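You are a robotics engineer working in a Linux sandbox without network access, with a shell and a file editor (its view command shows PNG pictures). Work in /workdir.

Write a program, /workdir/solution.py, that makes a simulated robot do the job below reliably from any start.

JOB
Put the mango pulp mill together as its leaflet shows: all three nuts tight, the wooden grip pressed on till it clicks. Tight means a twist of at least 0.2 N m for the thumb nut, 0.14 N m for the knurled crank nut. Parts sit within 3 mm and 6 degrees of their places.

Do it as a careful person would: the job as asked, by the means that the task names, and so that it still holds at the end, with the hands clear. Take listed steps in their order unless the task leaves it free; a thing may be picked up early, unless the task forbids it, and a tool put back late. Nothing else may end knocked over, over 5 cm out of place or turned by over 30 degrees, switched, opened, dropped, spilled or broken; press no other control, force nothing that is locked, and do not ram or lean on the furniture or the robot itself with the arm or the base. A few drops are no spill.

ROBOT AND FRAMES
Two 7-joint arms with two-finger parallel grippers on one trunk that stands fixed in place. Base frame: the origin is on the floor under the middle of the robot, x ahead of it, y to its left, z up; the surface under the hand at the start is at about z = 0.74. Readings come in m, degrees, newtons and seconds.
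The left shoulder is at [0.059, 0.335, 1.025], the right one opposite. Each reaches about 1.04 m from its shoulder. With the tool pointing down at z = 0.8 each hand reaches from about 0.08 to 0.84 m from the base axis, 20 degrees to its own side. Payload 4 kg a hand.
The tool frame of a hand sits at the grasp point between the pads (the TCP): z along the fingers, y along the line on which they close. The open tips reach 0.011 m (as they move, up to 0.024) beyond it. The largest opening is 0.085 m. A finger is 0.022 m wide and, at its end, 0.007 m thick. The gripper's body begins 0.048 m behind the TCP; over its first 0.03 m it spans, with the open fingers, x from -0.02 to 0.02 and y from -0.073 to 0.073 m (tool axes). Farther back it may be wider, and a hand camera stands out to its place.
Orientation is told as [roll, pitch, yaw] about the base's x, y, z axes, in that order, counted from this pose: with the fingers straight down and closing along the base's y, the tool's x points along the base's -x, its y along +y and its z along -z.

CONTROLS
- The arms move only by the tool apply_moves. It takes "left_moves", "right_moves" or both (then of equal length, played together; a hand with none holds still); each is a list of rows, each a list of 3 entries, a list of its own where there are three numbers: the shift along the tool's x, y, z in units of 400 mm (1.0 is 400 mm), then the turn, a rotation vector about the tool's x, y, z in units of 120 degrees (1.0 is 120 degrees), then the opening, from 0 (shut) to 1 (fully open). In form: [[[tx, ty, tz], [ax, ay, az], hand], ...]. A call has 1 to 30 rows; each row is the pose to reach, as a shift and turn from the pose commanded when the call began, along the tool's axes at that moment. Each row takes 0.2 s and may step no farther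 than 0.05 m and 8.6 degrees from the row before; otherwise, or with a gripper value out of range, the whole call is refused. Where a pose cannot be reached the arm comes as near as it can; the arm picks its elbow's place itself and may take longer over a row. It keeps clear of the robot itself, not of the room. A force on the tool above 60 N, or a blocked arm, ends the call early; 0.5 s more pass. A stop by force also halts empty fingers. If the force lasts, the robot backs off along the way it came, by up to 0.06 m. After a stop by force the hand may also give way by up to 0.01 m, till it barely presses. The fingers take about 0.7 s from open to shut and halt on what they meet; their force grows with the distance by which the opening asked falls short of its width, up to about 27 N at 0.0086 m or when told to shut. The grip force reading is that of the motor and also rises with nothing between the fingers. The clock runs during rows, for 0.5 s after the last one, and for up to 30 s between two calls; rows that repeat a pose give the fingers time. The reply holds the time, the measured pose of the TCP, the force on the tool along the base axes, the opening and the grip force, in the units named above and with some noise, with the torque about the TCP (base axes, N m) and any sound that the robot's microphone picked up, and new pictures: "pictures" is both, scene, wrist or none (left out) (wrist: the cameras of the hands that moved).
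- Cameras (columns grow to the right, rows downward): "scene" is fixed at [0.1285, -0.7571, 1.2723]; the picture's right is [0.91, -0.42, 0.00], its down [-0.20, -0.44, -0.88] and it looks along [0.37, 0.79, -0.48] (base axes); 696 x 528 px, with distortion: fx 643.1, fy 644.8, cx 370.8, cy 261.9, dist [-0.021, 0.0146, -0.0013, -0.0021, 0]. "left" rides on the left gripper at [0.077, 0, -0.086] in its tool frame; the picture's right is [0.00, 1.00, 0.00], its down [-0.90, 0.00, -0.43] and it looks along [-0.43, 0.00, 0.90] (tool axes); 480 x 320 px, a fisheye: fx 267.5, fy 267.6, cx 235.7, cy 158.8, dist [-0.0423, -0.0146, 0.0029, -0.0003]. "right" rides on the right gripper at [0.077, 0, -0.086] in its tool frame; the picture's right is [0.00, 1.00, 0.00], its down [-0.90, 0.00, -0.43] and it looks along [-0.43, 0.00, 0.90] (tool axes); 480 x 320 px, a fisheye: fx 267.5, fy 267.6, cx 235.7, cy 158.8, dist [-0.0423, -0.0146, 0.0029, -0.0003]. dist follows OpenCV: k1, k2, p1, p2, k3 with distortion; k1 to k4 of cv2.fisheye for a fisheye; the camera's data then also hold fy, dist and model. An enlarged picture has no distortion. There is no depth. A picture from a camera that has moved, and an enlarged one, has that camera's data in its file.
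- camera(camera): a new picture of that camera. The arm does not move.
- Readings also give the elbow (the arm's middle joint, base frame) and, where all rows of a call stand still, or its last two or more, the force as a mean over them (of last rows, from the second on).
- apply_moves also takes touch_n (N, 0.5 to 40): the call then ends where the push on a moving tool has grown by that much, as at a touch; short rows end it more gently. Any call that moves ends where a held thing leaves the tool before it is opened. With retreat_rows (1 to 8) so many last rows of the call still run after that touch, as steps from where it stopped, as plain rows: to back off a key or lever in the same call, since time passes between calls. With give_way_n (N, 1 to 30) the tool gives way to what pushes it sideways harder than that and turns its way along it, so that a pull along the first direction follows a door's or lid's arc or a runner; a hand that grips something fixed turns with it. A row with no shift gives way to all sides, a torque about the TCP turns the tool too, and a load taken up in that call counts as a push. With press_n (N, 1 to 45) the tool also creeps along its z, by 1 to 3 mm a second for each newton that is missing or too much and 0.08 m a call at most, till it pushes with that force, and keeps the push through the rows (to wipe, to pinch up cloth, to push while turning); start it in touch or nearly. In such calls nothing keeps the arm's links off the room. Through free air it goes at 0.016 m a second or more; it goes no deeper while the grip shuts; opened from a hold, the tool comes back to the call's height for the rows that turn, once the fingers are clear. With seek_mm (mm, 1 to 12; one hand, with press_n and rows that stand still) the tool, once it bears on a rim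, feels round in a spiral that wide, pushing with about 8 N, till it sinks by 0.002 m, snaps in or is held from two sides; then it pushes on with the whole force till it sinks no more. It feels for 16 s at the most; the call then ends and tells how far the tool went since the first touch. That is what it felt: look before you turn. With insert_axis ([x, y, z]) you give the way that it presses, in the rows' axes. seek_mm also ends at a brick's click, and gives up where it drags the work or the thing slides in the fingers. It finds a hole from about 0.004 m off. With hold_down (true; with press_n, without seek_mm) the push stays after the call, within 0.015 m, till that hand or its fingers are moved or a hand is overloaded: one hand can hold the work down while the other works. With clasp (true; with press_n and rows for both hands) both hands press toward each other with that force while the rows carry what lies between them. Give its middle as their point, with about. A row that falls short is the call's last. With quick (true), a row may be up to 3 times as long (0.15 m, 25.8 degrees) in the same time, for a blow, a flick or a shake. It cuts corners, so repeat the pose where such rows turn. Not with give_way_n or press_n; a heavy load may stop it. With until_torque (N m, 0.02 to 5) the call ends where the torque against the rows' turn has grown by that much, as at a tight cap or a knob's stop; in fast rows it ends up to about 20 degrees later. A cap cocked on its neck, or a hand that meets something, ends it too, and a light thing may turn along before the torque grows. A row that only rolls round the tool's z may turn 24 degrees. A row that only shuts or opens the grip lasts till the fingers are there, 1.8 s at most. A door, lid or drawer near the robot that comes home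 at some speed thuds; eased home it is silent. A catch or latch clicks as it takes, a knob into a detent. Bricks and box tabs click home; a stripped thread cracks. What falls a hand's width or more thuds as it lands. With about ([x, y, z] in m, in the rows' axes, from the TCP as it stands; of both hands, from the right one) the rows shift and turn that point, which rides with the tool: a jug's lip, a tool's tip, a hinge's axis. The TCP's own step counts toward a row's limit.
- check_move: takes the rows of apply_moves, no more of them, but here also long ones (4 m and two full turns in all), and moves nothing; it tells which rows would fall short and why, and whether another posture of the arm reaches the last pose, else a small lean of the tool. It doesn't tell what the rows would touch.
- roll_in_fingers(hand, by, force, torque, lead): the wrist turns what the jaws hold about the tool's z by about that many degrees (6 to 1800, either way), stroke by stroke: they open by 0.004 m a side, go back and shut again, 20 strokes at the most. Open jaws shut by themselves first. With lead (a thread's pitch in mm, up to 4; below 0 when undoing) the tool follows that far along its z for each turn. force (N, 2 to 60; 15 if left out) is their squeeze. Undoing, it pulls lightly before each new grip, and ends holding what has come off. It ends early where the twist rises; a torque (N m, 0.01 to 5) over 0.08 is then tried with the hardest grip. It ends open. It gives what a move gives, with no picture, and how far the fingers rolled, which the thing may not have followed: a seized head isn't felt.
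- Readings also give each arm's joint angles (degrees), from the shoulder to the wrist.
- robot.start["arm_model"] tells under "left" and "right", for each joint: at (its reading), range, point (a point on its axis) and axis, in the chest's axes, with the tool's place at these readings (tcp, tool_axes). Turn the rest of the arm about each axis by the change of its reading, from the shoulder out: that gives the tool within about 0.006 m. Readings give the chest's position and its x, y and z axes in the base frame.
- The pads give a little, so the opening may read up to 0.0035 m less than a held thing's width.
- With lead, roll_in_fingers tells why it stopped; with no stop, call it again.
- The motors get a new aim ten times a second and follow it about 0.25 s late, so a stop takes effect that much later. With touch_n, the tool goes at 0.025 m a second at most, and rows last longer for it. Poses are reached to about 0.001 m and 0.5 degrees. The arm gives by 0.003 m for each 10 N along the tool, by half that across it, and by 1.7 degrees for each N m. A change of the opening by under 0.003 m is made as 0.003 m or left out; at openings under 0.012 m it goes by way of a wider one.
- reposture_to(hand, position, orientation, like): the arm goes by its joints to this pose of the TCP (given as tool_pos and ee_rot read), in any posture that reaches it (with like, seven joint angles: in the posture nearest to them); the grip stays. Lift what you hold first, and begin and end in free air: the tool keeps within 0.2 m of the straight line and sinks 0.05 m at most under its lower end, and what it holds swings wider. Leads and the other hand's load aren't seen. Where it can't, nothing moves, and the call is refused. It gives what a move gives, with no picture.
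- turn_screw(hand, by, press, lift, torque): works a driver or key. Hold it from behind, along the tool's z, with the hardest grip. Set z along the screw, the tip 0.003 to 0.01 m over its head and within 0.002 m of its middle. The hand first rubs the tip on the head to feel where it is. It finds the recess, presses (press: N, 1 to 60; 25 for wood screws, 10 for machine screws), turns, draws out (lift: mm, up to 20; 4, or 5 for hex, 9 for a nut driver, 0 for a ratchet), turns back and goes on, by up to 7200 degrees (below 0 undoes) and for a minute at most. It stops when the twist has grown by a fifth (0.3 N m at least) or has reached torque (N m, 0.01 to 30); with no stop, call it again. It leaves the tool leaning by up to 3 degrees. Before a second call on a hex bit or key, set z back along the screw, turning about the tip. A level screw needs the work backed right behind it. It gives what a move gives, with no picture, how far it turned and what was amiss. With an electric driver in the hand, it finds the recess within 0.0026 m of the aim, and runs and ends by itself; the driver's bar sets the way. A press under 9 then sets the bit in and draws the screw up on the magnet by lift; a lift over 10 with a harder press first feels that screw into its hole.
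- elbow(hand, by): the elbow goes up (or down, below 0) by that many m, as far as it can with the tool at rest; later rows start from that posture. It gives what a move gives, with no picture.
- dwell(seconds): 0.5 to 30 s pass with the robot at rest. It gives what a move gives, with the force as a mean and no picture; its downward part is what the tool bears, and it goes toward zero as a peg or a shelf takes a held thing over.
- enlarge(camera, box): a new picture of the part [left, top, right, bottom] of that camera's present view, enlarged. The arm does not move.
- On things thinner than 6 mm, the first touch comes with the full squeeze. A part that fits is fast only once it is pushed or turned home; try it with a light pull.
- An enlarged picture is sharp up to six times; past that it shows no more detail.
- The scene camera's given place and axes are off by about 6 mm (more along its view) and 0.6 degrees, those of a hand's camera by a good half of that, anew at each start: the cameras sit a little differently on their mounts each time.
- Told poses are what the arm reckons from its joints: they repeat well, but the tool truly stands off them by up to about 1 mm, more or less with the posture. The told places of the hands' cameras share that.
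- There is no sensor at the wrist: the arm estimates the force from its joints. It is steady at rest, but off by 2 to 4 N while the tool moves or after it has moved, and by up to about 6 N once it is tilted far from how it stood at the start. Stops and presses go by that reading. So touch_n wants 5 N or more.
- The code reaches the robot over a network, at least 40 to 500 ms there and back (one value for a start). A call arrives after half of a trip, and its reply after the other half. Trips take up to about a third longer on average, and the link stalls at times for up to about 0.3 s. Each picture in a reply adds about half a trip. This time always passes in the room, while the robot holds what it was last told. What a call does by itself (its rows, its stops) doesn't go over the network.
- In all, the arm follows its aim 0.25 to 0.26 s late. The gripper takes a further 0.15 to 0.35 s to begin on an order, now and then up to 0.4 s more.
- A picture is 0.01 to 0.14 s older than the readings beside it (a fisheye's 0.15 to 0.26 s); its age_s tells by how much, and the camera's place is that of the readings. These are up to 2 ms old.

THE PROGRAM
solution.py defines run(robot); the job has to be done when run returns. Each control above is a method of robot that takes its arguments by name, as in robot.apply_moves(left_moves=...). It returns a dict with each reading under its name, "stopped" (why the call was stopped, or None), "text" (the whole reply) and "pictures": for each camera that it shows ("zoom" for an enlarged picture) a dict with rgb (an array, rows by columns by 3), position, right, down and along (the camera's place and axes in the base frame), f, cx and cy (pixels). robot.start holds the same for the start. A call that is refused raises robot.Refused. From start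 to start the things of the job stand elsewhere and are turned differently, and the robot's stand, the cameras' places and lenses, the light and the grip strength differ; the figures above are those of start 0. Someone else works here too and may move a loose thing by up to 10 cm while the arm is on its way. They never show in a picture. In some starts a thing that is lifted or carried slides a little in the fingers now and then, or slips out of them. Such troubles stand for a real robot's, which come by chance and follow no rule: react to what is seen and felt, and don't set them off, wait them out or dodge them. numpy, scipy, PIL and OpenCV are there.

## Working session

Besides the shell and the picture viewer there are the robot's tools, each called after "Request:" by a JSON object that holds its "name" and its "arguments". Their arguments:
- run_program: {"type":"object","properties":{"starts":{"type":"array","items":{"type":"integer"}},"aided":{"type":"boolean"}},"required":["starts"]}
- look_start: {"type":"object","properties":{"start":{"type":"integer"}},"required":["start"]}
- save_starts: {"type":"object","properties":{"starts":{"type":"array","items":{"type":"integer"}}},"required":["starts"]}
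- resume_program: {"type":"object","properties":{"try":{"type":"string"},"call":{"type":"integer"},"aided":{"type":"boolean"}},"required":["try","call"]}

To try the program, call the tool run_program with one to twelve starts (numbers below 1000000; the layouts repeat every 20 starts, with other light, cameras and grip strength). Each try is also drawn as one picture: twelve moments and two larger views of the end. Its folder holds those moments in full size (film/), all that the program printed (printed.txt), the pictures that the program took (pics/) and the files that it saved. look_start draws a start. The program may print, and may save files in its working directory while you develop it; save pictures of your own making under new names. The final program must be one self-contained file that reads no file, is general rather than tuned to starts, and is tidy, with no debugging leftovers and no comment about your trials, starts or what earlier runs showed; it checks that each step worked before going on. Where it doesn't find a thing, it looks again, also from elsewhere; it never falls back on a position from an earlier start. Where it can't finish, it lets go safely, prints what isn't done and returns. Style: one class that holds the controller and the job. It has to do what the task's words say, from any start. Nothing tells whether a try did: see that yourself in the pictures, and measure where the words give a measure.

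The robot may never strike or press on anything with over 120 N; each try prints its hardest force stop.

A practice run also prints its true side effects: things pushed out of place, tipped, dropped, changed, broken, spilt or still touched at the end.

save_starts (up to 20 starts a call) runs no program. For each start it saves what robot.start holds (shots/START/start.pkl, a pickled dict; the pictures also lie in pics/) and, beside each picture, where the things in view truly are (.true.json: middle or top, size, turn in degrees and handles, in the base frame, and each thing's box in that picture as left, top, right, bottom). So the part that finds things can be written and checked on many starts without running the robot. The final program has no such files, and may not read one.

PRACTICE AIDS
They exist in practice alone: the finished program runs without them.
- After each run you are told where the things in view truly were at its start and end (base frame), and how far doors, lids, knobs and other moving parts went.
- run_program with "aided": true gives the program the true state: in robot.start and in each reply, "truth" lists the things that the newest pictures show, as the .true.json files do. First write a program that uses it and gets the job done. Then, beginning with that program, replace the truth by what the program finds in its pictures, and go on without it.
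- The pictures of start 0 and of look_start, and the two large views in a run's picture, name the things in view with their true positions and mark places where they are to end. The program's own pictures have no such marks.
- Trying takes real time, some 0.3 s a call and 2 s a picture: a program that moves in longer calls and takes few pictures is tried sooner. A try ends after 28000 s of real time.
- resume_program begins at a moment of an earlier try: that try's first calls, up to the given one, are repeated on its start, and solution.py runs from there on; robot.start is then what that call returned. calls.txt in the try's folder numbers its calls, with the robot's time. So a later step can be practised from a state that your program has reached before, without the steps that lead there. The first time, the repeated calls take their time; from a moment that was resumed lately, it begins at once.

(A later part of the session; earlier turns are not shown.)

```bash
cd /workdir && cat src/b_parts.py
```

```text
# The parts, each with its foot at z = 0, and the heights at which they sit in the stand.
TABLE, TRAY = 740.0, 744.0
POST_X, POST_TOP, STUD_TOP = 80.0, 165.0, 184.0
CUP_SEAT, HOPPER_SEAT, SIEVE_SEAT, PADDLE_SEAT = 14.0, 79.1, 109.6, 113.9
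BRIDGE_TOP, CRANK_SEAT, CRANK_TOP = 173.0, 180.0, 189.0
HUB_TOP, SHOULDER, SHAFT_TOP = 26.5, 66.0, 86.0
PIN_X, PIN_LENGTH, COUNTERBORE = 50.0, 21.0, 5.0
PIN_FOOT = (PIN_X, 0.0, CRANK_TOP - CRANK_SEAT)
TOPPLED = 38.0  # a part that leans more than this is stood up before it is used
LEFT, RIGHT = 'left', 'right'
SIDE = {LEFT: 1, RIGHT: -1}


def stud(bottom, top, at=(0, 0)):
    return Lathe([(0, bottom), (2.8, bottom), (2.8, top - 1.2), (1.9, top), (0, top)], at)


def mirrored(half):
    return half + [(x, -y) for x, y in half[::-1]]


def green(r, g, b):
    return np.clip((g / (r + 4) - 1.15) * 5, 0, 1) * np.clip((g / (b + 1) - 0.85) * 8, 0, 1)


def red(r, g, b):
    return np.clip((r / (g + 4) - 1.5) * 3, 0, 1) * np.clip((b / (g + 1) - 0.6) * 6, 0, 1)


def brass(r, g, b):
    return np.clip((g / (b + 4) - 1.7) * 2, 0, 1) * np.clip((g / (r + 1) - 0.62) * 10, 0, 1)


def brown(r, g, b):
    return np.clip((r / (g + 2) - 1.1) * 6, 0, 1) * np.clip((r / (b + 2) - 1.1) * 4, 0, 1)


def black(r, g, b):
    return np.clip((105 - np.maximum(r, g)) / 25, 0, 1) * np.clip((1.4 - np.maximum(r, g) / (np.minimum(r, b) + 3)) * 6, 0, 1)


def grey(r, g, b):
    return np.clip((1.45 - np.maximum(r, g) / (np.minimum(r, b) + 3)) * 4, 0, 1) * np.clip((g - 25) / 25, 0, 1)


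def bored(radius, depth, profile):
    """A round part with a chamfered blind bore in its foot."""
    return [Lathe([(0, depth), (radius, depth), (radius, 1), (radius + 1, 0), *profile])]


class Part:
    """What a part looks like and how it is held.

    face is the height of the outline by which it is first spotted, colour rates a pixel as its own,
    and period is the turn after which it looks the same (0 for a round part). The hand's fingertips
    meet it at pinch, where it is width wide and its wall leans by lean. After a fall it may lie
    at one of the tilts in lies, and is then pinched at the height waist.
    """

    def __init__(self, name, solids, face, colour, hand, pinch, width, period=0, lean=0.0, rest=TRAY, lies=(), waist=0.0):
        self.name, self.solids, self.face, self.colour, self.period = name, solids, face, colour, period
        self.hand, self.pinch, self.width, self.lean, self.rest = hand, np.array(pinch, float), width, lean, rest
        self.lies, self.waist, self.middle = lies, waist, face / 2 * UP
        self.height = max(solid.high[2] for solid in solids)
        self.radius = np.abs(corners(solids)[:, :2]).max()

    def lowest(self, pose):
        return skin_of([(self.solids, pose)])[:, 2].min()

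    def laid(self, pose, place):
        """The part turned as at pose, with its middle over place and its lowest point at place's height."""
        return pose.shifted(place - np.r_[pose(self.middle)[:2], self.lowest(pose)])

    def bearing(self, pose):
        """The heading that the tool has to keep to, one way round or the other, or None if any will do."""
        if TOPPLED < pose.tilt < 160:
            return np.degrees(np.arctan2(pose.R[1, 2], pose.R[0, 2]))
        return pose.yaw if self.period >= 180 and self.hand else None

    def grasp(self, pose, yaw, pitch=0.0):
        """The tool's pose that pinches the part at pose, near this yaw and leaning by pitch."""
        if self.bearing(pose) is not None:
            yaw += wrap(self.bearing(pose) - yaw, 180)
        if pose.tilt > TOPPLED:
            tips = Pose.tool(pose(self.waist * UP), yaw, pitch).nudged([0, self.pinch[1], 4, 0, 0, 0])
        else:
            facing = pose.nudged([0, 0, 0, 0, 0, wrap(yaw - pose.yaw)])
            tips = Pose((pose if self.period == 360 else facing)(self.pinch), facing.R) @ Pose.tool((0, 0, 0), 0, pitch, self.lean)
        tool = tips.nudged([0, 0, -tip_reach(self.width), 0, 0, 0])
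        return tool.shifted(max(0, self.lowest(pose) + 0.8 - lowest_tip(tool, self.width)) * UP)


STAND = Part('stand', [
    box(-99.3, 99.3, -59.3, 59.3, 6, 13.7), Lathe([(28.3, 14), (30.3, 14), (30.3, 19), (28.3, 19)]),
    Lathe([(47.3, 99), (56, 99), (56, 107), (47.3, 107)]),
    *(Lathe([(0, 22), (7.4, 22), (7.4, POST_TOP), (0, POST_TOP)], (x, 0)) for x in (-POST_X, POST_X)),
    *(stud(POST_TOP, STUD_TOP, (x, 0)) for x in (-POST_X, POST_X))],
    13.7, green, None, (0, 51.6, 94), 8.7, period=180, rest=TABLE)
CUP = Part('cup', [Lathe([(0, 0), (25.9, 0), (29, 58), (25.9, 58), (23, 3), (0, 3)])],
           58, grey, LEFT, (0, 0, 48), 57.6, lies=(10, 87, 180), waist=40)
HOPPER = Part('hopper', [Lathe([(14, 0), (17, 0), (46, 19), (46, 27), (52, 27), (49.4, 39), (55, 70), (51.8, 70),
                                (44.9, 32), (44.9, 30.5), (39, 30.5), (39, 20)])],
              70, grey, LEFT, (0, 50.2, 52), 4.4, lean=-10, lies=(14, 31, 86), waist=60)
SIEVE = Part('sieve', [Lathe([(0, 0), (43.9, 0), (43.9, 3), (10, 3), (10, 17), (5.8, 17), (4, 14.5), (4, 3), (0, 3)])],
             3, grey, LEFT, (0, 0, 5.5), 19.8, lies=(8,))
PADDLE = Part('paddle', [
    Lathe([(0, 0), (1.5, 0), (3.6, 3), (3.6, 17), (12.9, 17), (12.9, HUB_TOP), (6, HUB_TOP), (6, SHOULDER - 0.7),
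           (5.3, SHOULDER), (0, SHOULDER)]),
    Prism(hole(0, 4.65, 6, 30)[::-1], SHOULDER, 73.8), stud(73.8, SHAFT_TOP),
    *(box(12.3, 39.8, -1.9, 1.9, 0, 24.5, 120 * k) for k in range(3))],
    24.5, red, LEFT, (0, 0, 36), 12, period=120, lies=(-10, 10, -107), waist=48)
SLEEVE = Part('sleeve', [Lathe([(6.6, 0), (11, 0), (11, 23), (7.8, 23), (6.6, 21)])],
              23, black, RIGHT, (0, 0, 8), 22, lies=(90,), waist=13)
BRIDGE = Part('bridge', [Prism(mirrored([(-95, -14), (95, -14)]), 0, 8,
                               [hole(-POST_X, 3.7), hole(0, 6.9), hole(POST_X, 3.7)])],
              8, green, RIGHT, (0, 0, 0.8), 28, period=180, rest=TRAY + 24, lies=(0, 10))
THUMB_NUT = Part('thumb nut', bored(3.2, 12, [(13.15, 0), (13.15, 11.4), (12.9, 14.4), (7, 17.5), (0, 18)]),
                 14.4, brass, RIGHT, (0, 0, 3), 26.6, lies=(90, 180), waist=8)
CRANK = Part('crank', [
    Prism(mirrored([(-11, -5), (-10.3, -8), (-8.2, -10.2), (-5, -11), (11, -11), (53.5, -8.3), (57, -7), (59.3, -4.3),
                    (60, -1.5)]), 0, 9, [hole(0, 5.04, 6, 30)]),
    Lathe([(0, 9), (4, 9), (4, 29), (3, 30), (0, 30)], (PIN_X, 0))],
    9, grey, RIGHT, (2, 0, 1.5), 23, period=360, lies=(-9, 9))
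CRANK_NUT = Part('crank nut', bored(3.2, 12, [(10.6, 0), (10.6, 10.5), (10.3, 13.5), (6, 16.5), (0, 17)]),
                 13.7, black, RIGHT, (0, 0, 3), 21.8, lies=(90, 180), waist=8)
GRIP = Part('grip', bored(4.3, 21, [(9.1, 0), (13.45, 22.5), (13.2, 29.4), (7, 33.5), (0, 34)]),
            29.4, brown, RIGHT, (0, 0, 14), 26.8, lies=(79, 180), waist=24)
PARTS = [CUP, HOPPER, SIEVE, PADDLE, SLEEVE, BRIDGE, THUMB_NUT, THUMB_NUT, CRANK, CRANK_NUT, GRIP]
LOOK_ALIKE = [SLEEVE, CRANK_NUT, GRIP]
STUD_END = [stud(-10, 0)]


def match_outline(part, field, tint, cell):
    """How well the standing part matches at each cell of a top view, and at which yaw."""
    edges = np.vstack([solid.edges(1e5 * UP) for solid in part.solids])
    edges = edges[(np.abs(edges[:, 2] - part.face) < 2.5) & (np.abs(edges[:, 5]) < 0.1)]
    half = int(np.linalg.norm(edges[:, :2], axis=1).max() / cell) + 2
    ticks = np.arange(-half, half + 1) * cell
    patch = np.stack([*np.meshgrid(ticks, ticks), np.full((len(ticks),) * 2, part.face - 1.0)], -1).reshape(-1, 3)
    best, best_yaw = np.zeros_like(tint), np.zeros_like(tint)
    for yaw in np.arange(0, part.period or 1, np.degrees(2 / half)):
        turn = Pose.upright((0, 0, 0), yaw)
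        column, row = np.round(turn(edges[:, :3])[:, :2] / cell).astype(int).T + half
        double = 2 * (np.arctan2(edges[:, 4], edges[:, 3]) + np.radians(yaw + 90))
        score = 0
        for k, wave in enumerate((np.cos, np.sin)):
            kernel = np.zeros((len(ticks),) * 2, np.float32)
            np.add.at(kernel, (row, column), wave(double) / len(edges))
            score = score + cv2.filter2D(field[..., k], -1, kernel, borderType=cv2.BORDER_CONSTANT)
        local = turn.inv()(patch)
        body = np.any([s.holds(local) & (s.low[2] < part.face - 1 < s.high[2]) for s in part.solids], 0)
        kernel = (body / body.sum()).reshape(len(ticks), -1).astype(np.float32)
        score = score * cv2.filter2D(tint, -1, kernel, borderType=cv2.BORDER_CONSTANT)
        best_yaw[score > best] = yaw
        best = np.maximum(best, score)
    return best, best_yaw


def match_blot(part, field, tint, cell):
    """How clearly a blot of the part's colour, with edges all round it, shows at each cell of a top view."""
    size = min(part.radius, 40) / cell
    edges = cv2.GaussianBlur(np.linalg.norm(field, axis=2), (0, 0), 0.7 * size)
    straight = np.linalg.norm(cv2.GaussianBlur(field, (0, 0), 0.7 * size), axis=2)
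    colour = cv2.GaussianBlur(tint, (0, 0), 0.4 * size) - 0.8 * cv2.GaussianBlur(tint, (0, 0), 1.5 * size)
    return 20 * colour * (edges - straight), np.zeros_like(tint)


def spot(view, part, taken=(), match=match_outline):
    """The likeliest places of part on the table in a wide view, best first; taken lists bodies to pass over."""
    cell, height = max(1.5, part.radius / 30), part.rest + part.face
    rows, columns = view.rgb.shape[:2]
    frame = view.on_plane(np.array([(0, 0), (0, rows), (columns, 0), (columns, rows)]), height)
    xs, ys = (np.arange(max(frame[:, k].min(), low), min(frame[:, k].max(), high), cell)
              for k, (low, high) in enumerate(((150, 900), (-650, 650))))
    pixels = view.project(np.stack([*np.meshgrid(xs, ys), np.full((len(ys), len(xs)), height)], -1))
    image = view.colours(pixels, max(0.5, round(0.4 * cell * view.scale(view.on_plane(view.centre, TABLE)), 1)))
    usable = view.shows(pixels)
    for solids, pose in taken:
        outline = (view.on_plane(view.project(pose(corners(solids))), height)[:, :2] - (xs[0], ys[0])) / cell
        usable &= cv2.fillConvexPoly(np.zeros(usable.shape, np.uint8), cv2.convexHull(outline.astype(np.int32)), 1) == 0
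    gx, gy = (cv2.Sobel(image, cv2.CV_32F, *order, scale=1 / 8) for order in ((1, 0), (0, 1)))
    field = np.stack([(gx * gx - gy * gy).sum(2), (2 * gx * gy).sum(2)], -1)
    strength = (np.linalg.norm(field, axis=2) + 1e-6) ** 0.5
    field *= (usable * np.tanh(strength / (0.04 * image.mean(2) + 2)) / strength ** 2)[..., None].astype(np.float32)
    score, yaws = match(part, field, (part.colour(*np.moveaxis(image, 2, 0)) * usable).astype(np.float32), cell)
    places, least = [], max(0.1, 0.4 * score.max())
    while len(places) < 4 and score.max() > least:
        row, column = np.unravel_index(score.argmax(), score.shape)
        places.append(Pose.upright((xs[column], ys[row], part.rest), yaws[row, column]))
        cv2.circle(score, (int(column), int(row)), int(max(18, 0.8 * part.radius) / cell), 0, -1)
    return places


def fit_standing(view, part, pose, span, others):
    near = slide_search(view, part.solids, pose, span, others, turns=np.arange(-6, 7, 2) if part.period else [0])
    return fit_edges([view], part.solids, near, [3, 3, 2, 0, 0, 3 * bool(part.period)], others)


def fit_fallen(view, part, pose, span, others):
    """The best fit of the part within span of pose, among the ways in which it can stand or lie."""
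    place = np.r_[pose(part.middle)[:2], part.lowest(pose)]
    step = np.clip(np.degrees(5 / max(part.radius, part.height / 2)), 3, 15)
    standing = fit_standing(view, part, part.laid(Pose.upright((0, 0, 0), pose.yaw), place), span, others)
    fits = []
    for tilt in part.lies:
        laid = part.laid(Pose().nudged([0, 0, 0, 0, tilt, 0]), place)
        for turns in np.array_split(np.arange(0, 360, step), 2) if tilt != 180 else [[0]]:
            near = slide_search(view, part.solids, laid, span, others, turns=turns, centre=place)
            fits.append(fit_edges([view], part.solids, near, [2, 2, 2, 6, 6, 6 * bool(part.period)], others,
                                  pivot=part.middle, reaches=(4, 2.5, 1.6, 1.0, 0.6, 0.4)))
        if tilt == 180 and fits[-1].support > 0.6 and shows_bore(view, fits[-1].pose):
            return fits[-1]
    best = max(fits, key=lambda fit: fit.support)
    return best if best.support > standing.support + 0.06 else standing


def shows_bore(view, pose):
    """Whether the middle of the part's foot is darker than the ring about it."""
    middle, ring = (view.colours(view.project(pose([polar(radius, angle) for angle in range(0, 360, 30)]))).mean()
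                    for radius in (1.2, 5.6))
    return middle < 0.72 * ring


def lettering(view, stand, bodies):
    """How much more white shows on the plate by the stand's -y edge than by its +y edge."""
    strip = np.stack(np.meshgrid(np.arange(-35, 36), np.arange(45, 53), [14.0]), -1).reshape(-1, 3)
    white = []
    for side in (-1, 1):
        points = stand(strip * [1, side, 1])
        pixels = view.project(points)
        seen = view.shows(pixels) & ~is_hidden(points, view.camera.p, [view.gripper, *bodies])
        r, g, _ = view.colours(pixels[seen]).T
        white.append(np.mean(r > 0.8 * g) - 0.12 if len(r) > 60 else 0.0)
    return white[0] - white[1]
```

```bash
cd /workdir && cat src/c_eyes.py
```

```text
def camera_pose(picture):
    """The camera's pose as a picture tells it."""
    u, _, v = np.linalg.svd(np.array([picture['right'], picture['down'], picture['along']]).T)
    return Pose(np.array(picture['position']) * 1000, u @ v)


def fit_mount(picture, mount, opening):
    """Where a hand camera truly sits on its tool, from a picture of the open gripper; mount is the told place."""
    view = View(picture, mount, Pose(), opening)
    rows = gripper_outline(opening)
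    pixels, normals = view.lay(rows, Pose())
    shifts = np.stack(np.meshgrid(*[np.arange(-8, 8.1, 0.8)] * 3), -1).reshape(-1, 3)
    trial = view.project(rows[::2, :3] - shifts[:, None])
    outside, inside = (view.colours(trial + way * normals[::2], 1.5).mean(-1) + 3 for way in (4, -4))
    q = np.r_[shifts[np.tanh(2 * np.log(outside / inside)).mean(1).argmax()] @ mount.R, np.zeros(4)]

    def misses(values):
        view.camera = mount.nudged(values)
        return ((view.project(rows[:, :3]) - found) * normals).sum(1) + values[6]

    for reach in (8, 5, 3, 2.5):
        view.camera = mount.nudged(q)
        pixels, normals = view.lay(rows, Pose())
        offsets = np.arange(-reach - 0.5, reach + 0.6, 0.25)
        profile = view.colours(pixels[:, None] + offsets[:, None] * normals[:, None]).mean(-1)
        rise = np.maximum(profile[:, 4:] - profile[:, :-4], 0) + 1e-3
        peak = np.maximum(rise - 0.6 * rise.max(1, keepdims=True), 0)
        found = pixels + (peak @ offsets[2:-2] / peak.sum(1))[:, None] * normals
        weight = np.minimum(1, rise.max(1) / 8)
        q = least_squares(lambda v: np.r_[misses(v) * weight / 0.3, v / [3, 3, 3, 0.35, 0.35, 0.35, 0.15]], q, loss='soft_l1').x
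    return Fit(mount.nudged(q), np.mean((np.abs(misses(q)) < 0.8) & (weight > 0.4)), len(rows))
```

```bash
cd /workdir && sed -n 1,420p src/d_job.py
```

```text
class Failed(Exception):
    """A step did not work."""


class Lost(Failed):
    """A step lost its part or was stopped on the way, and can be begun again."""


OPEN = 85.0
LOOKOUT = 1070.0
SHOULDERS = {hand: np.array([59.0, 335.0 * side, 1025.0]) for hand, side in SIDE.items()}
FORK = 85.0  # where the crank points while the left hand holds it from the side


def seat_at(z, x=0.0, yaw=0.0):
    return Pose.upright((x, 0, z), yaw)


class MillJob:
    """The controller and the job."""

    def __init__(self, robot):
        self.robot = robot
        self.reading = robot.start
        self.lens = {hand: robot.start['pictures'][hand] for hand in SIDE}
        self.mount = {hand: self.tool(hand).inv() @ camera_pose(self.lens[hand]) for hand in SIDE}
        self.opening = {hand: OPEN for hand in SIDE}
        self.held = {hand: None for hand in SIDE}  # a part and its pose in the tool's frame
        self.taken_at = {}                         # the tool's and the part's pose at each hand's last pick
        self.stand = None
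        self.first_place = None                    # where the stand was first seen, in front of the leaflet
        self.lettering = 0.0                       # above 0 if the stand's lettering lies on its -y side
        self.mounted = []                          # parts and their poses in the stand's frame
        self.loose = []                            # parts and where they were last seen
        self.homes = {}                            # where each kind of part last stood upright
        self.fallen = set()                        # parts that may lie any way up
        self.clicked = False

    # ---- Moving ----

    def call(self, control, **arguments):
        reply = getattr(self.robot, control)(**arguments)
        if 'left_tool_pos' in reply:
            self.reading = reply
            self.clicked |= any(sound in str(reply.get('heard')) for sound in ('snap', 'click'))
        return reply

    def tool(self, hand):
        roll, pitch, yaw = self.reading[hand + '_ee_rot']
        return Pose.tool(np.array(self.reading[hand + '_tool_pos']) * 1000, yaw, pitch, roll)

    def width(self, hand):
        return self.reading[hand + '_opening'] * 1000

    def turn_to(self, hand, goal):
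        """The tool's yaw, pitch and roll, and their changes up to goal by the way round that the wrist can go."""
        now, then = (Rotation.from_matrix(pose.R @ FINGERS_DOWN).as_euler('xyz', degrees=True)[::-1]
                     for pose in (self.tool(hand), goal))
        turn = wrap(then - now)
        if abs(turn[0]) > 5:
            wound, middle = SIDE[hand] * (150 - self.reading[hand + '_joint angles'][6]), SIDE[hand] * 145
            turn[0] = middle + wrap(then[0] - middle) - wound - wrap(now[0] - wound)
        return now, turn

    def play(self, hand, poses, **options):
        """One call of apply_moves that takes the tool through poses."""
        back = self.tool(hand).inv()
        rows = [[(step.p / 400).tolist(), (Rotation.from_matrix(step.R).as_rotvec(degrees=True) / 120).tolist(),
                 float(np.clip(self.opening[hand] / OPEN, 0, 1))] for step in (back @ pose for pose in poses)]
        reply = self.call('apply_moves', **{hand + '_moves': rows}, pictures='none', **options)
        if self.held[hand]:
            part = self.held[hand][0]
            if reply['stopped'] and not options:
                self.call('dwell', seconds=0.8)
            if self.width(hand) < part.width - 3:
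                self.held[hand] = None
                self.fallen.add(part)
                raise Lost(f'the {part.name} slipped out of the hand')
        if reply['stopped'] and not options:
            raise Lost(f'the {hand} hand was stopped: {reply["stopped"]}')
        return reply

    def move(self, hand, goal, stride=45.0, rest=0, **options):
        """Moves the tool straight to goal, by stride mm a row at the most, and rests there for some rows.

        Tells whether a touch ended the move.
        """
        while True:
            start = self.tool(hand)
            angles, turn = self.turn_to(hand, goal)
            need = max(np.linalg.norm(goal.p - start.p) / stride, np.abs(turn).sum() / 8.0, 1e-3)
            share = min(1.0, 25 / need)
            speeds = np.ones(int(np.ceil(need * share - 1e-6)))
            if stride > 5 and need > 0.3:
                speeds = np.r_[0.3, 0.7, speeds[2:], 0.7, 0.3]
            shares = np.r_[np.cumsum(speeds) / speeds.sum(), np.ones(rest if share == 1 else 0)] * share
            poses = [Pose.tool(start.p + s * (goal.p - start.p), *(angles + s * turn)) for s in shares]
            if self.play(hand, poses, **options)['stopped']:
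                return True
            miss = poses[-1].inv() @ self.tool(hand)
            if np.linalg.norm(miss.p) > 45 or Rotation.from_matrix(miss.R).magnitude() > np.radians(25):
                raise Failed(f'the {hand} arm cannot reach its goal')
            if share == 1:
                return False

    def settle(self, hand, goal, within=0.5):
        """Moves to goal and corrects for the joints' friction till the tool is this near."""
        for _ in range(5):
            miss = goal.p - self.tool(hand).p
            turn = Rotation.from_matrix(goal.R @ self.tool(hand).R.T).as_rotvec(degrees=True)
            if np.linalg.norm(miss[:2]) < within and abs(miss[2]) < 1.2 and np.abs(turn).max() < within + 0.1:
                return
            self.move(hand, goal.shifted(-0.35 * miss * (np.linalg.norm(miss) < 1.5)), stride=15, rest=2)
        if np.linalg.norm(goal.p - self.tool(hand).p) > 4:
            raise Failed(f'the {hand} arm cannot reach its goal')

    def ease_down(self, hand, goal, within):
        """Comes down to goal, the last stretch by touch, and tells whether the way was free."""
        self.move(hand, goal.shifted(min(13, self.tool(hand).p[2] - goal.p[2]) * UP), stride=20)
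        if self.move(hand, goal, stride=4.5, touch_n=9):
            return False
        self.settle(hand, goal, within)
        return True

    def set_opening(self, hand, opening):
        self.opening[hand] = opening
        self.play(hand, [self.tool(hand)] * 2)

    def let_go(self, hand, gap):
        self.held[hand] = None
        self.set_opening(hand, min(OPEN, self.width(hand) + gap))

    def rise(self, hand, by):
        self.move(hand, self.tool(hand).shifted(by * UP), stride=25, rest=2)

    def mind_elbow(self, hand):
        """Raises an elbow that has swung out toward the side of the room."""
        if SIDE[hand] * self.reading[hand + '_elbow'][1] > 0.5:
            self.call('elbow', hand=hand, by=0.2)

    def travel(self, hand, goal):
        """Rises till the hand and its load clear the mill, crosses over and comes down to goal."""
        here = self.tool(hand)
        top = max([STUD_TOP] + [pose.p[2] + part.height for part, pose in self.mounted])
        load = here.p[2] - self.held[hand][0].lowest(here @ self.held[hand][1]) if self.held[hand] else 0
        height = TABLE + top + 18 + max(25, load)
        if here.p[2] < height - 5:
            self.move(hand, Pose([*here.p[:2], height], here.R))
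        self.mind_elbow(hand)
        if height > goal.p[2] + 5:
            self.move(hand, Pose([*goal.p[:2], height], goal.R))
            self.mind_elbow(hand)
        self.move(hand, goal, rest=3)

    def lookout(self, hand, x=400.0, y=290.0):
        """Takes the hand high over a place; y counts toward its own side."""
        self.travel(hand, Pose.tool([x, SIDE[hand] * y, LOOKOUT], SIDE[hand] * 15, np.clip((470 - x) / 7, 0, 20)))

    def sweep(self, hand, centre, angle, **options):
        """Swings the tool about the vertical through centre."""
        turns = np.linspace(0, angle, int(min(26, abs(angle) / 1.5)) + 2)[1:]
        self.play(hand, [self.tool(hand).spun(turn, centre) for turn in (*turns, angle, angle)], **options)

    # ---- Seeing ----

    def snap(self, hand, centre, half):
        """An enlarged picture about a direction of the hand's camera; both are tangents of angles."""
        lens = self.lens[hand]
        ends = np.array([centre - np.array([half, 0]), centre + np.array([half, 0])])
        radius = np.linalg.norm(ends, axis=1, keepdims=True) + 1e-9
        angle = np.arctan(radius)
        bent = angle * (1 + sum(k * angle ** (2 * i + 2) for i, k in enumerate(lens['dist'])))
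        (left, top), (right, bottom) = ends / radius * bent * lens['f'] + [lens['cx'], lens['cy']]
        rows, columns = lens['rgb'].shape[:2]
        row = np.clip((top + bottom) / 2, 12, rows - 12)
        frame = [np.clip(left, 0, columns - 40), row - 12, np.clip(right, 40, columns), row + 12]
        return self.call('enlarge', camera=hand, box=[int(round(v)) for v in frame])['pictures']['zoom']

    def view(self, hand, centre=(0, -0.05), half=0.75):
        tool = self.tool(hand)
        return View(self.snap(hand, np.array(centre), half), tool @ self.mount[hand], tool, self.width(hand))

    def look_at(self, hand, solids, pose, margin):
        """A view that takes in these solids with a margin."""
        camera = self.tool(hand) @ self.mount[hand]
        rays = camera.inv()(skin_of([(solids, pose)]))
        depth = np.maximum(rays[:, 2:], 30)
        low = np.clip(((rays[:, :2] - margin) / depth).min(0), [-1.0, -0.9], 0.7)
        high = np.clip(((rays[:, :2] + margin) / depth).max(0), -0.7, [1.0, 0.9])
        return self.view(hand, (low + high) / 2, np.clip((high - low).max() / 2, 0.15, 0.85))

    def calibrate(self, hand):
        """Finds how the hand's camera sits on its mount, by how the open gripper shows in it."""
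        for x, y in ((400, 290), (460, 290), (340, 290), (400, 180)):
            self.lookout(hand, x, y)
            fit = fit_mount(self.snap(hand, np.array([0, 0.4]), 0.6), self.mount[hand], self.width(hand))
            if fit.support > 0.8:
                self.mount[hand] = fit.pose
                return
        raise Failed(f'the {hand} camera could not be calibrated')

    def bodies(self, hand=None, without=None):
        """The stand, what is mounted on it, and what the hand holds."""
        found = [(STAND, self.stand)] + [(part, self.stand @ pose) for part, pose in self.mounted]
        if hand and self.held[hand]:
            found.append((self.held[hand][0], self.tool(hand) @ self.held[hand][1]))
        return [(part.solids, pose) for part, pose in found if part is not without]

    def placed(self, wanted):
        return self.stand @ next(pose for part, pose in self.mounted if part is wanted)

    def locate(self, hand, solids, pose, span, spread, others, turn=0):
        """Looks for solids within span and turn of pose, and fits them."""
        view = self.look_at(hand, solids, pose, span + 4)
        pose = slide_search(view, solids, pose, span, others, turns=np.arange(-turn, turn + 0.1, 2))
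        return fit_edges([view], solids, pose, spread, others)

    def inspect(self, hand, part, pose, span):
        """The fit of a loose part that is within span of pose, or None."""
        fallen, others = part in self.fallen, self.bodies()
        view = self.look_at(hand, part.solids, pose, span + 4 + fallen * part.height / 2)
        fit = (fit_fallen if fallen else fit_standing)(view, part, pose, span, others)
        rivals = [kind for kind in LOOK_ALIKE if part in LOOK_ALIKE and kind is not part]
        standing = Pose([*fit.pose(part.middle)[:2], TRAY])
        if fit.support < max([0.53] + [fit_standing(view, kind, standing, span, others).support for kind in rivals]):
            return None
        rise = min(np.array([part.rest, TRAY, TABLE]) - part.lowest(fit.pose), key=abs)
        if abs(rise) < 8:
            fit.pose = fit.pose.shifted(view.along_sight(fit.pose(part.middle * 2), rise))
        if fit.pose.tilt < 1:
            fit.pose = fit_edges([view], part.solids, fit.pose, [2, 2, 0, 0, 0, 2 * bool(part.period)], others).pose
        return fit

    def by_leaflet(self, point):
        """Whether a point lies back by the leaflet, whose pictures look like parts."""
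        x, y, _ = point - self.first_place
        return x > 110 + 0.4 * abs(y)

    def search(self, view, part, count, match):
        """Looks closer at the likely places in a wide view, and notes up to count parts of one kind."""
        fits = []
        for guess in spot(view, part, self.bodies() + [(other.solids, at) for other, at in self.loose], match):
            if sum(fit.support > 0.65 for fit in fits) < count and not self.by_leaflet(guess.p):
                fit = self.inspect(part.hand, part, guess, 9 if match is match_outline else min(14 + part.radius / 4, 28))
                if fit and all(np.linalg.norm(fit.pose.p - other.pose.p) > 15 for other in fits):
                    fits.append(fit)
        self.loose += [(part, fit.pose) for fit in sorted(fits, key=lambda fit: -fit.support)[:count]]

    def is_found(self, wanted):
        return any(part is wanted for part, _ in self.loose)

    def survey(self, wanted):
        """Finds the hand's loose parts, from one lookout after another till the wanted one is among them."""
        hand = wanted.hand
        self.loose = [(part, pose) for part, pose in self.loose if part.hand != hand]
        needed = [part for part in PARTS[len(self.mounted):] if part.hand == hand]
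        x = float(np.clip(self.stand.p[0] - 30, 390, 580))
        places = ((x, 290), (x + 60, 230), (x - 90, 290), (x, 400), (x, 120), (x, 270), (380, 0), (540, 40), (320, 400))
        for count, place in enumerate(places):
            self.lookout(hand, *place)
            view = self.view(hand)
            for part in dict.fromkeys(needed):
                missing = needed.count(part) - sum(other is part for other, _ in self.loose)
                if missing:
                    self.search(view, part, missing, match_outline)
            if wanted in self.fallen and not self.is_found(wanted):
                self.search(view, wanted, 1, match_blot)
            if self.is_found(wanted):
                return
            if count == 1:
                self.fallen.add(wanted)
        raise Failed(f'the {wanted.name} was not found')

    def match_stand(self, hand, pose, span):
        """Fits the stand near pose and takes that as its place if the picture bears it out."""
        before, self.stand = self.stand, pose
        view = self.look_at(hand, STAND.solids, pose, span + 4)
        others = self.bodies(hand, without=STAND)
        pose = slide_search(view, STAND.solids, pose, span, others, turns=np.arange(-4, 5, 2) if span > 5 else [0])
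        fit = fit_edges([view], STAND.solids, pose, [3, 3, 0, 0, 0, 2], others)
        self.stand = fit.pose if fit.support > 0.5 else before
        if fit.support > 0.5 and not self.mounted:
            self.lettering += lettering(view, self.stand, self.bodies(hand))
        return fit.support > 0.5

    def find_stand(self, hand):
        for place in ((430, 60), (560, 100), (340, 40), (480, -30), (480, 200)):
            self.lookout(hand, *place)
            for guess in spot(self.view(hand), STAND):
                yaw = self.stand.yaw + wrap(guess.yaw - self.stand.yaw, 180) if self.stand else guess.yaw
                if self.match_stand(hand, Pose.upright(guess.p, yaw), 16) and self.match_stand(hand, self.stand, 3):
                    return
        raise Failed('the stand was not found')

    def stand_stayed(self, hand):
        """Looks at the stand again, finds it anew if it has been moved, and tells whether it had stayed."""
        if self.match_stand(hand, self.stand, 4):
            return True
        self.find_stand(hand)
        return False

    def see_held(self, hand):
        """Fits the held part, and tells whether it still sits in the fingers much as it was taken."""
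        part, held = self.held[hand]
        tool, spin = self.tool(hand), 2 * bool(part.period)
        pose, pivot = tool @ held, held.inv()([0, 0, 15])
        view = self.look_at(hand, part.solids, pose, 14)
        firm = fit_edges([view], part.solids, pose, [1.5, 1.5, 0.1, 0.3, 0.3, spin], pivot=pivot)
        slid = max((fit_edges([view], part.solids, start, [3, 3, 4, 5, 5, spin], pivot=pivot, reaches=(5, 3, 1.6, 1.0, 0.6, 0.4))
                    for start in (pose, slide_search(view, part.solids, pose, 14, ways=tool.R.T[2:]))),
                   key=lambda fit: fit.support)
        best = slid if slid.support > firm.support + 0.1 else firm
        if best.support < 0.4:
            return False
        self.held[hand] = (part, tool.inv() @ best.pose)
        taken_with, taken_from = self.taken_at[hand]
        change = self.held[hand][1] @ taken_from.inv() @ taken_with
        return np.linalg.norm(change([0, 0, 15]) - [0, 0, 15]) < 5.5 and change.tilt < 8

    # ---- Handling ----

    def obstacles(self, part):
        """Points on what stands about the part: the mill, the other parts, the bridge's rests and the leaflet."""
        bodies = self.bodies() + [(other.solids, pose) for other, pose in self.loose]
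        if BRIDGE in self.homes and part is not BRIDGE:
            bodies.append((BRIDGE.solids, self.homes[BRIDGE].shifted(-BRIDGE.height * UP)))
        leaflet = [(140 + 0.3 * z, y, z) for y in range(-280, 281, 14) for z in range(0, 270, 14)]
        return np.vstack([skin_of(bodies), self.first_place + leaflet])

    def room(self, hand, tool, opening, points):
        """The hand's least margin at this pose, up to 12: to points, to the tray, to the side and to the ends of its reach."""
        wrist, lean = tool([0, 0, -310]), 180 - tool.tilt
        reach = np.linalg.norm(wrist - SHOULDERS[hand])
        return min(12, clearance(tool, opening, points), tool(corners(CAMERA_AND_WRIST))[:, 2].min() - TRAY - 6,
                   (reach - 240 - lean) / 2, (735 - reach - lean) / 2, (585 - abs(wrist[1])) / 2)

    def choose_grasp(self, part, pose, shunned):
        """The tool's yaw and pitch for a pick that leaves it room; it leans toward the top of a toppled part."""
        hand, bearing, points = part.hand, part.bearing(pose), self.obstacles(part)
        yaws = [SIDE[hand] * yaw for yaw in (35, 60, 85, 110, 135, 160, 185, 15, 210, 235, 260)]
        if bearing is not None:
            yaws = sorted([bearing, bearing + 180], key=lambda yaw: abs(wrap(yaw - SIDE[hand] * 110)))
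        yaws = [yaw for yaw in yaws if all(abs(wrap(yaw - bad)) > 30 for bad in shunned)] or yaws

        def room(choice):
            return self.room(hand, part.grasp(pose, *choice), part.width + 20, points)

        if pose.tilt < TOPPLED:
            choices = [(yaw, pitch) for yaw in yaws for pitch in (0, 4, -4, 8, -8, 12, -12)]
            return max(choices, key=lambda choice: room(choice) - abs(choice[1]) / 2)
        leans = np.arange(0, min(50, pose.tilt - 35), 5)
        choices = [(yaw, lean if yaw == bearing else -lean) for yaw in yaws for lean in leans]
        return max(choices, key=lambda choice: 20 * min(5, room(choice)) + abs(choice[1]) + 20 * (choice[1] <= 0))

    def pinch(self, part, grasp, way_in):
        """Goes in along the fingers, shuts them, and tells whether they hold the part."""
        hand = part.hand
        self.settle(hand, grasp.nudged([0, 0, -way_in, 0, 0, 0]), 1.5)
        if self.move(hand, grasp, stride=4.5, touch_n=9) and np.linalg.norm(self.tool(hand).p - grasp.p) > 3:
            return False
        self.settle(hand, grasp, 1.0)
        self.set_opening(hand, 0)
        if abs(self.width(hand) - part.width) < 3:
            return True
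        self.set_opening(hand, min(OPEN, part.width + 20))
        return False

    def take(self, part):
        """Picks the part up from wherever it is now, after standing it up if it has toppled."""
        hand, shunned = part.hand, []
        for _ in range(10):
            if not self.is_found(part):
                self.survey(part)
            seen = self.loose.pop([other for other, _ in self.loose].index(part))[1]
            yaw, pitch = self.choose_grasp(part, seen, shunned)
            way_in = part.height - part.pinch[2] + 5 if seen.tilt < TOPPLED else 34
            self.opening[hand] = min(OPEN, part.width + 20)
            self.travel(hand, part.grasp(seen, yaw, pitch).nudged([0, 0, -way_in - 15, 0, 0, 0]))
            fit = self.inspect(hand, part, seen, 7)
            if fit is None:
                continue
            if (seen.inv() @ fit.pose).tilt > 20:
                self.loose.insert(0, (part, fit.pose))
                continue
            if fit.pose.tilt < 1:
                self.homes[part] = fit.pose
            grasp = part.grasp(fit.pose, yaw, pitch)
            if not self.pinch(part, grasp, way_in):
                shunned.append(yaw)
                continue
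            self.taken_at[hand] = (self.tool(hand), fit.pose)
            held = self.tool(hand).inv() @ fit.pose
            self.held[hand] = (part, held.shifted([0, (grasp.inv() @ fit.pose).p[1] - held.p[1], 0]))
            if fit.pose.tilt < TOPPLED:
                return
            self.set_down(hand, self.righting(hand))
        raise Failed(f'the {part.name} could not be picked up')

    def righting(self, hand):
        """The tool's pose that stands the held part where it came from, as near to upright as there is room for."""
        part, held = self.held[hand]
        home, points = self.homes.get(part, self.taken_at[hand][1]), self.obstacles(part)

        def standing(yaw, pitch):
            turned = Pose.tool((0, 0, 0), yaw, pitch) @ held
            tool = part.laid(turned, np.r_[home.p[:2], TRAY]) @ held.inv()
            return tool.shifted(max(0, TRAY - lowest_tip(tool, part.width + 12)) * UP)

        def room(tool):
            return self.room(hand, tool, part.width + 12, points)

        for pitch in sorted(range(-45, 76, 4), key=lambda pitch: (Pose.tool((0, 0, 0), 0, pitch) @ held).tilt):
            tool = max((standing(SIDE[hand] * yaw, pitch) for yaw in range(0, 300, 15)), key=room)
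            if room(tool) > 5:
                return tool
        return self.taken_at[hand][0]

    def set_down(self, hand, goal):
```

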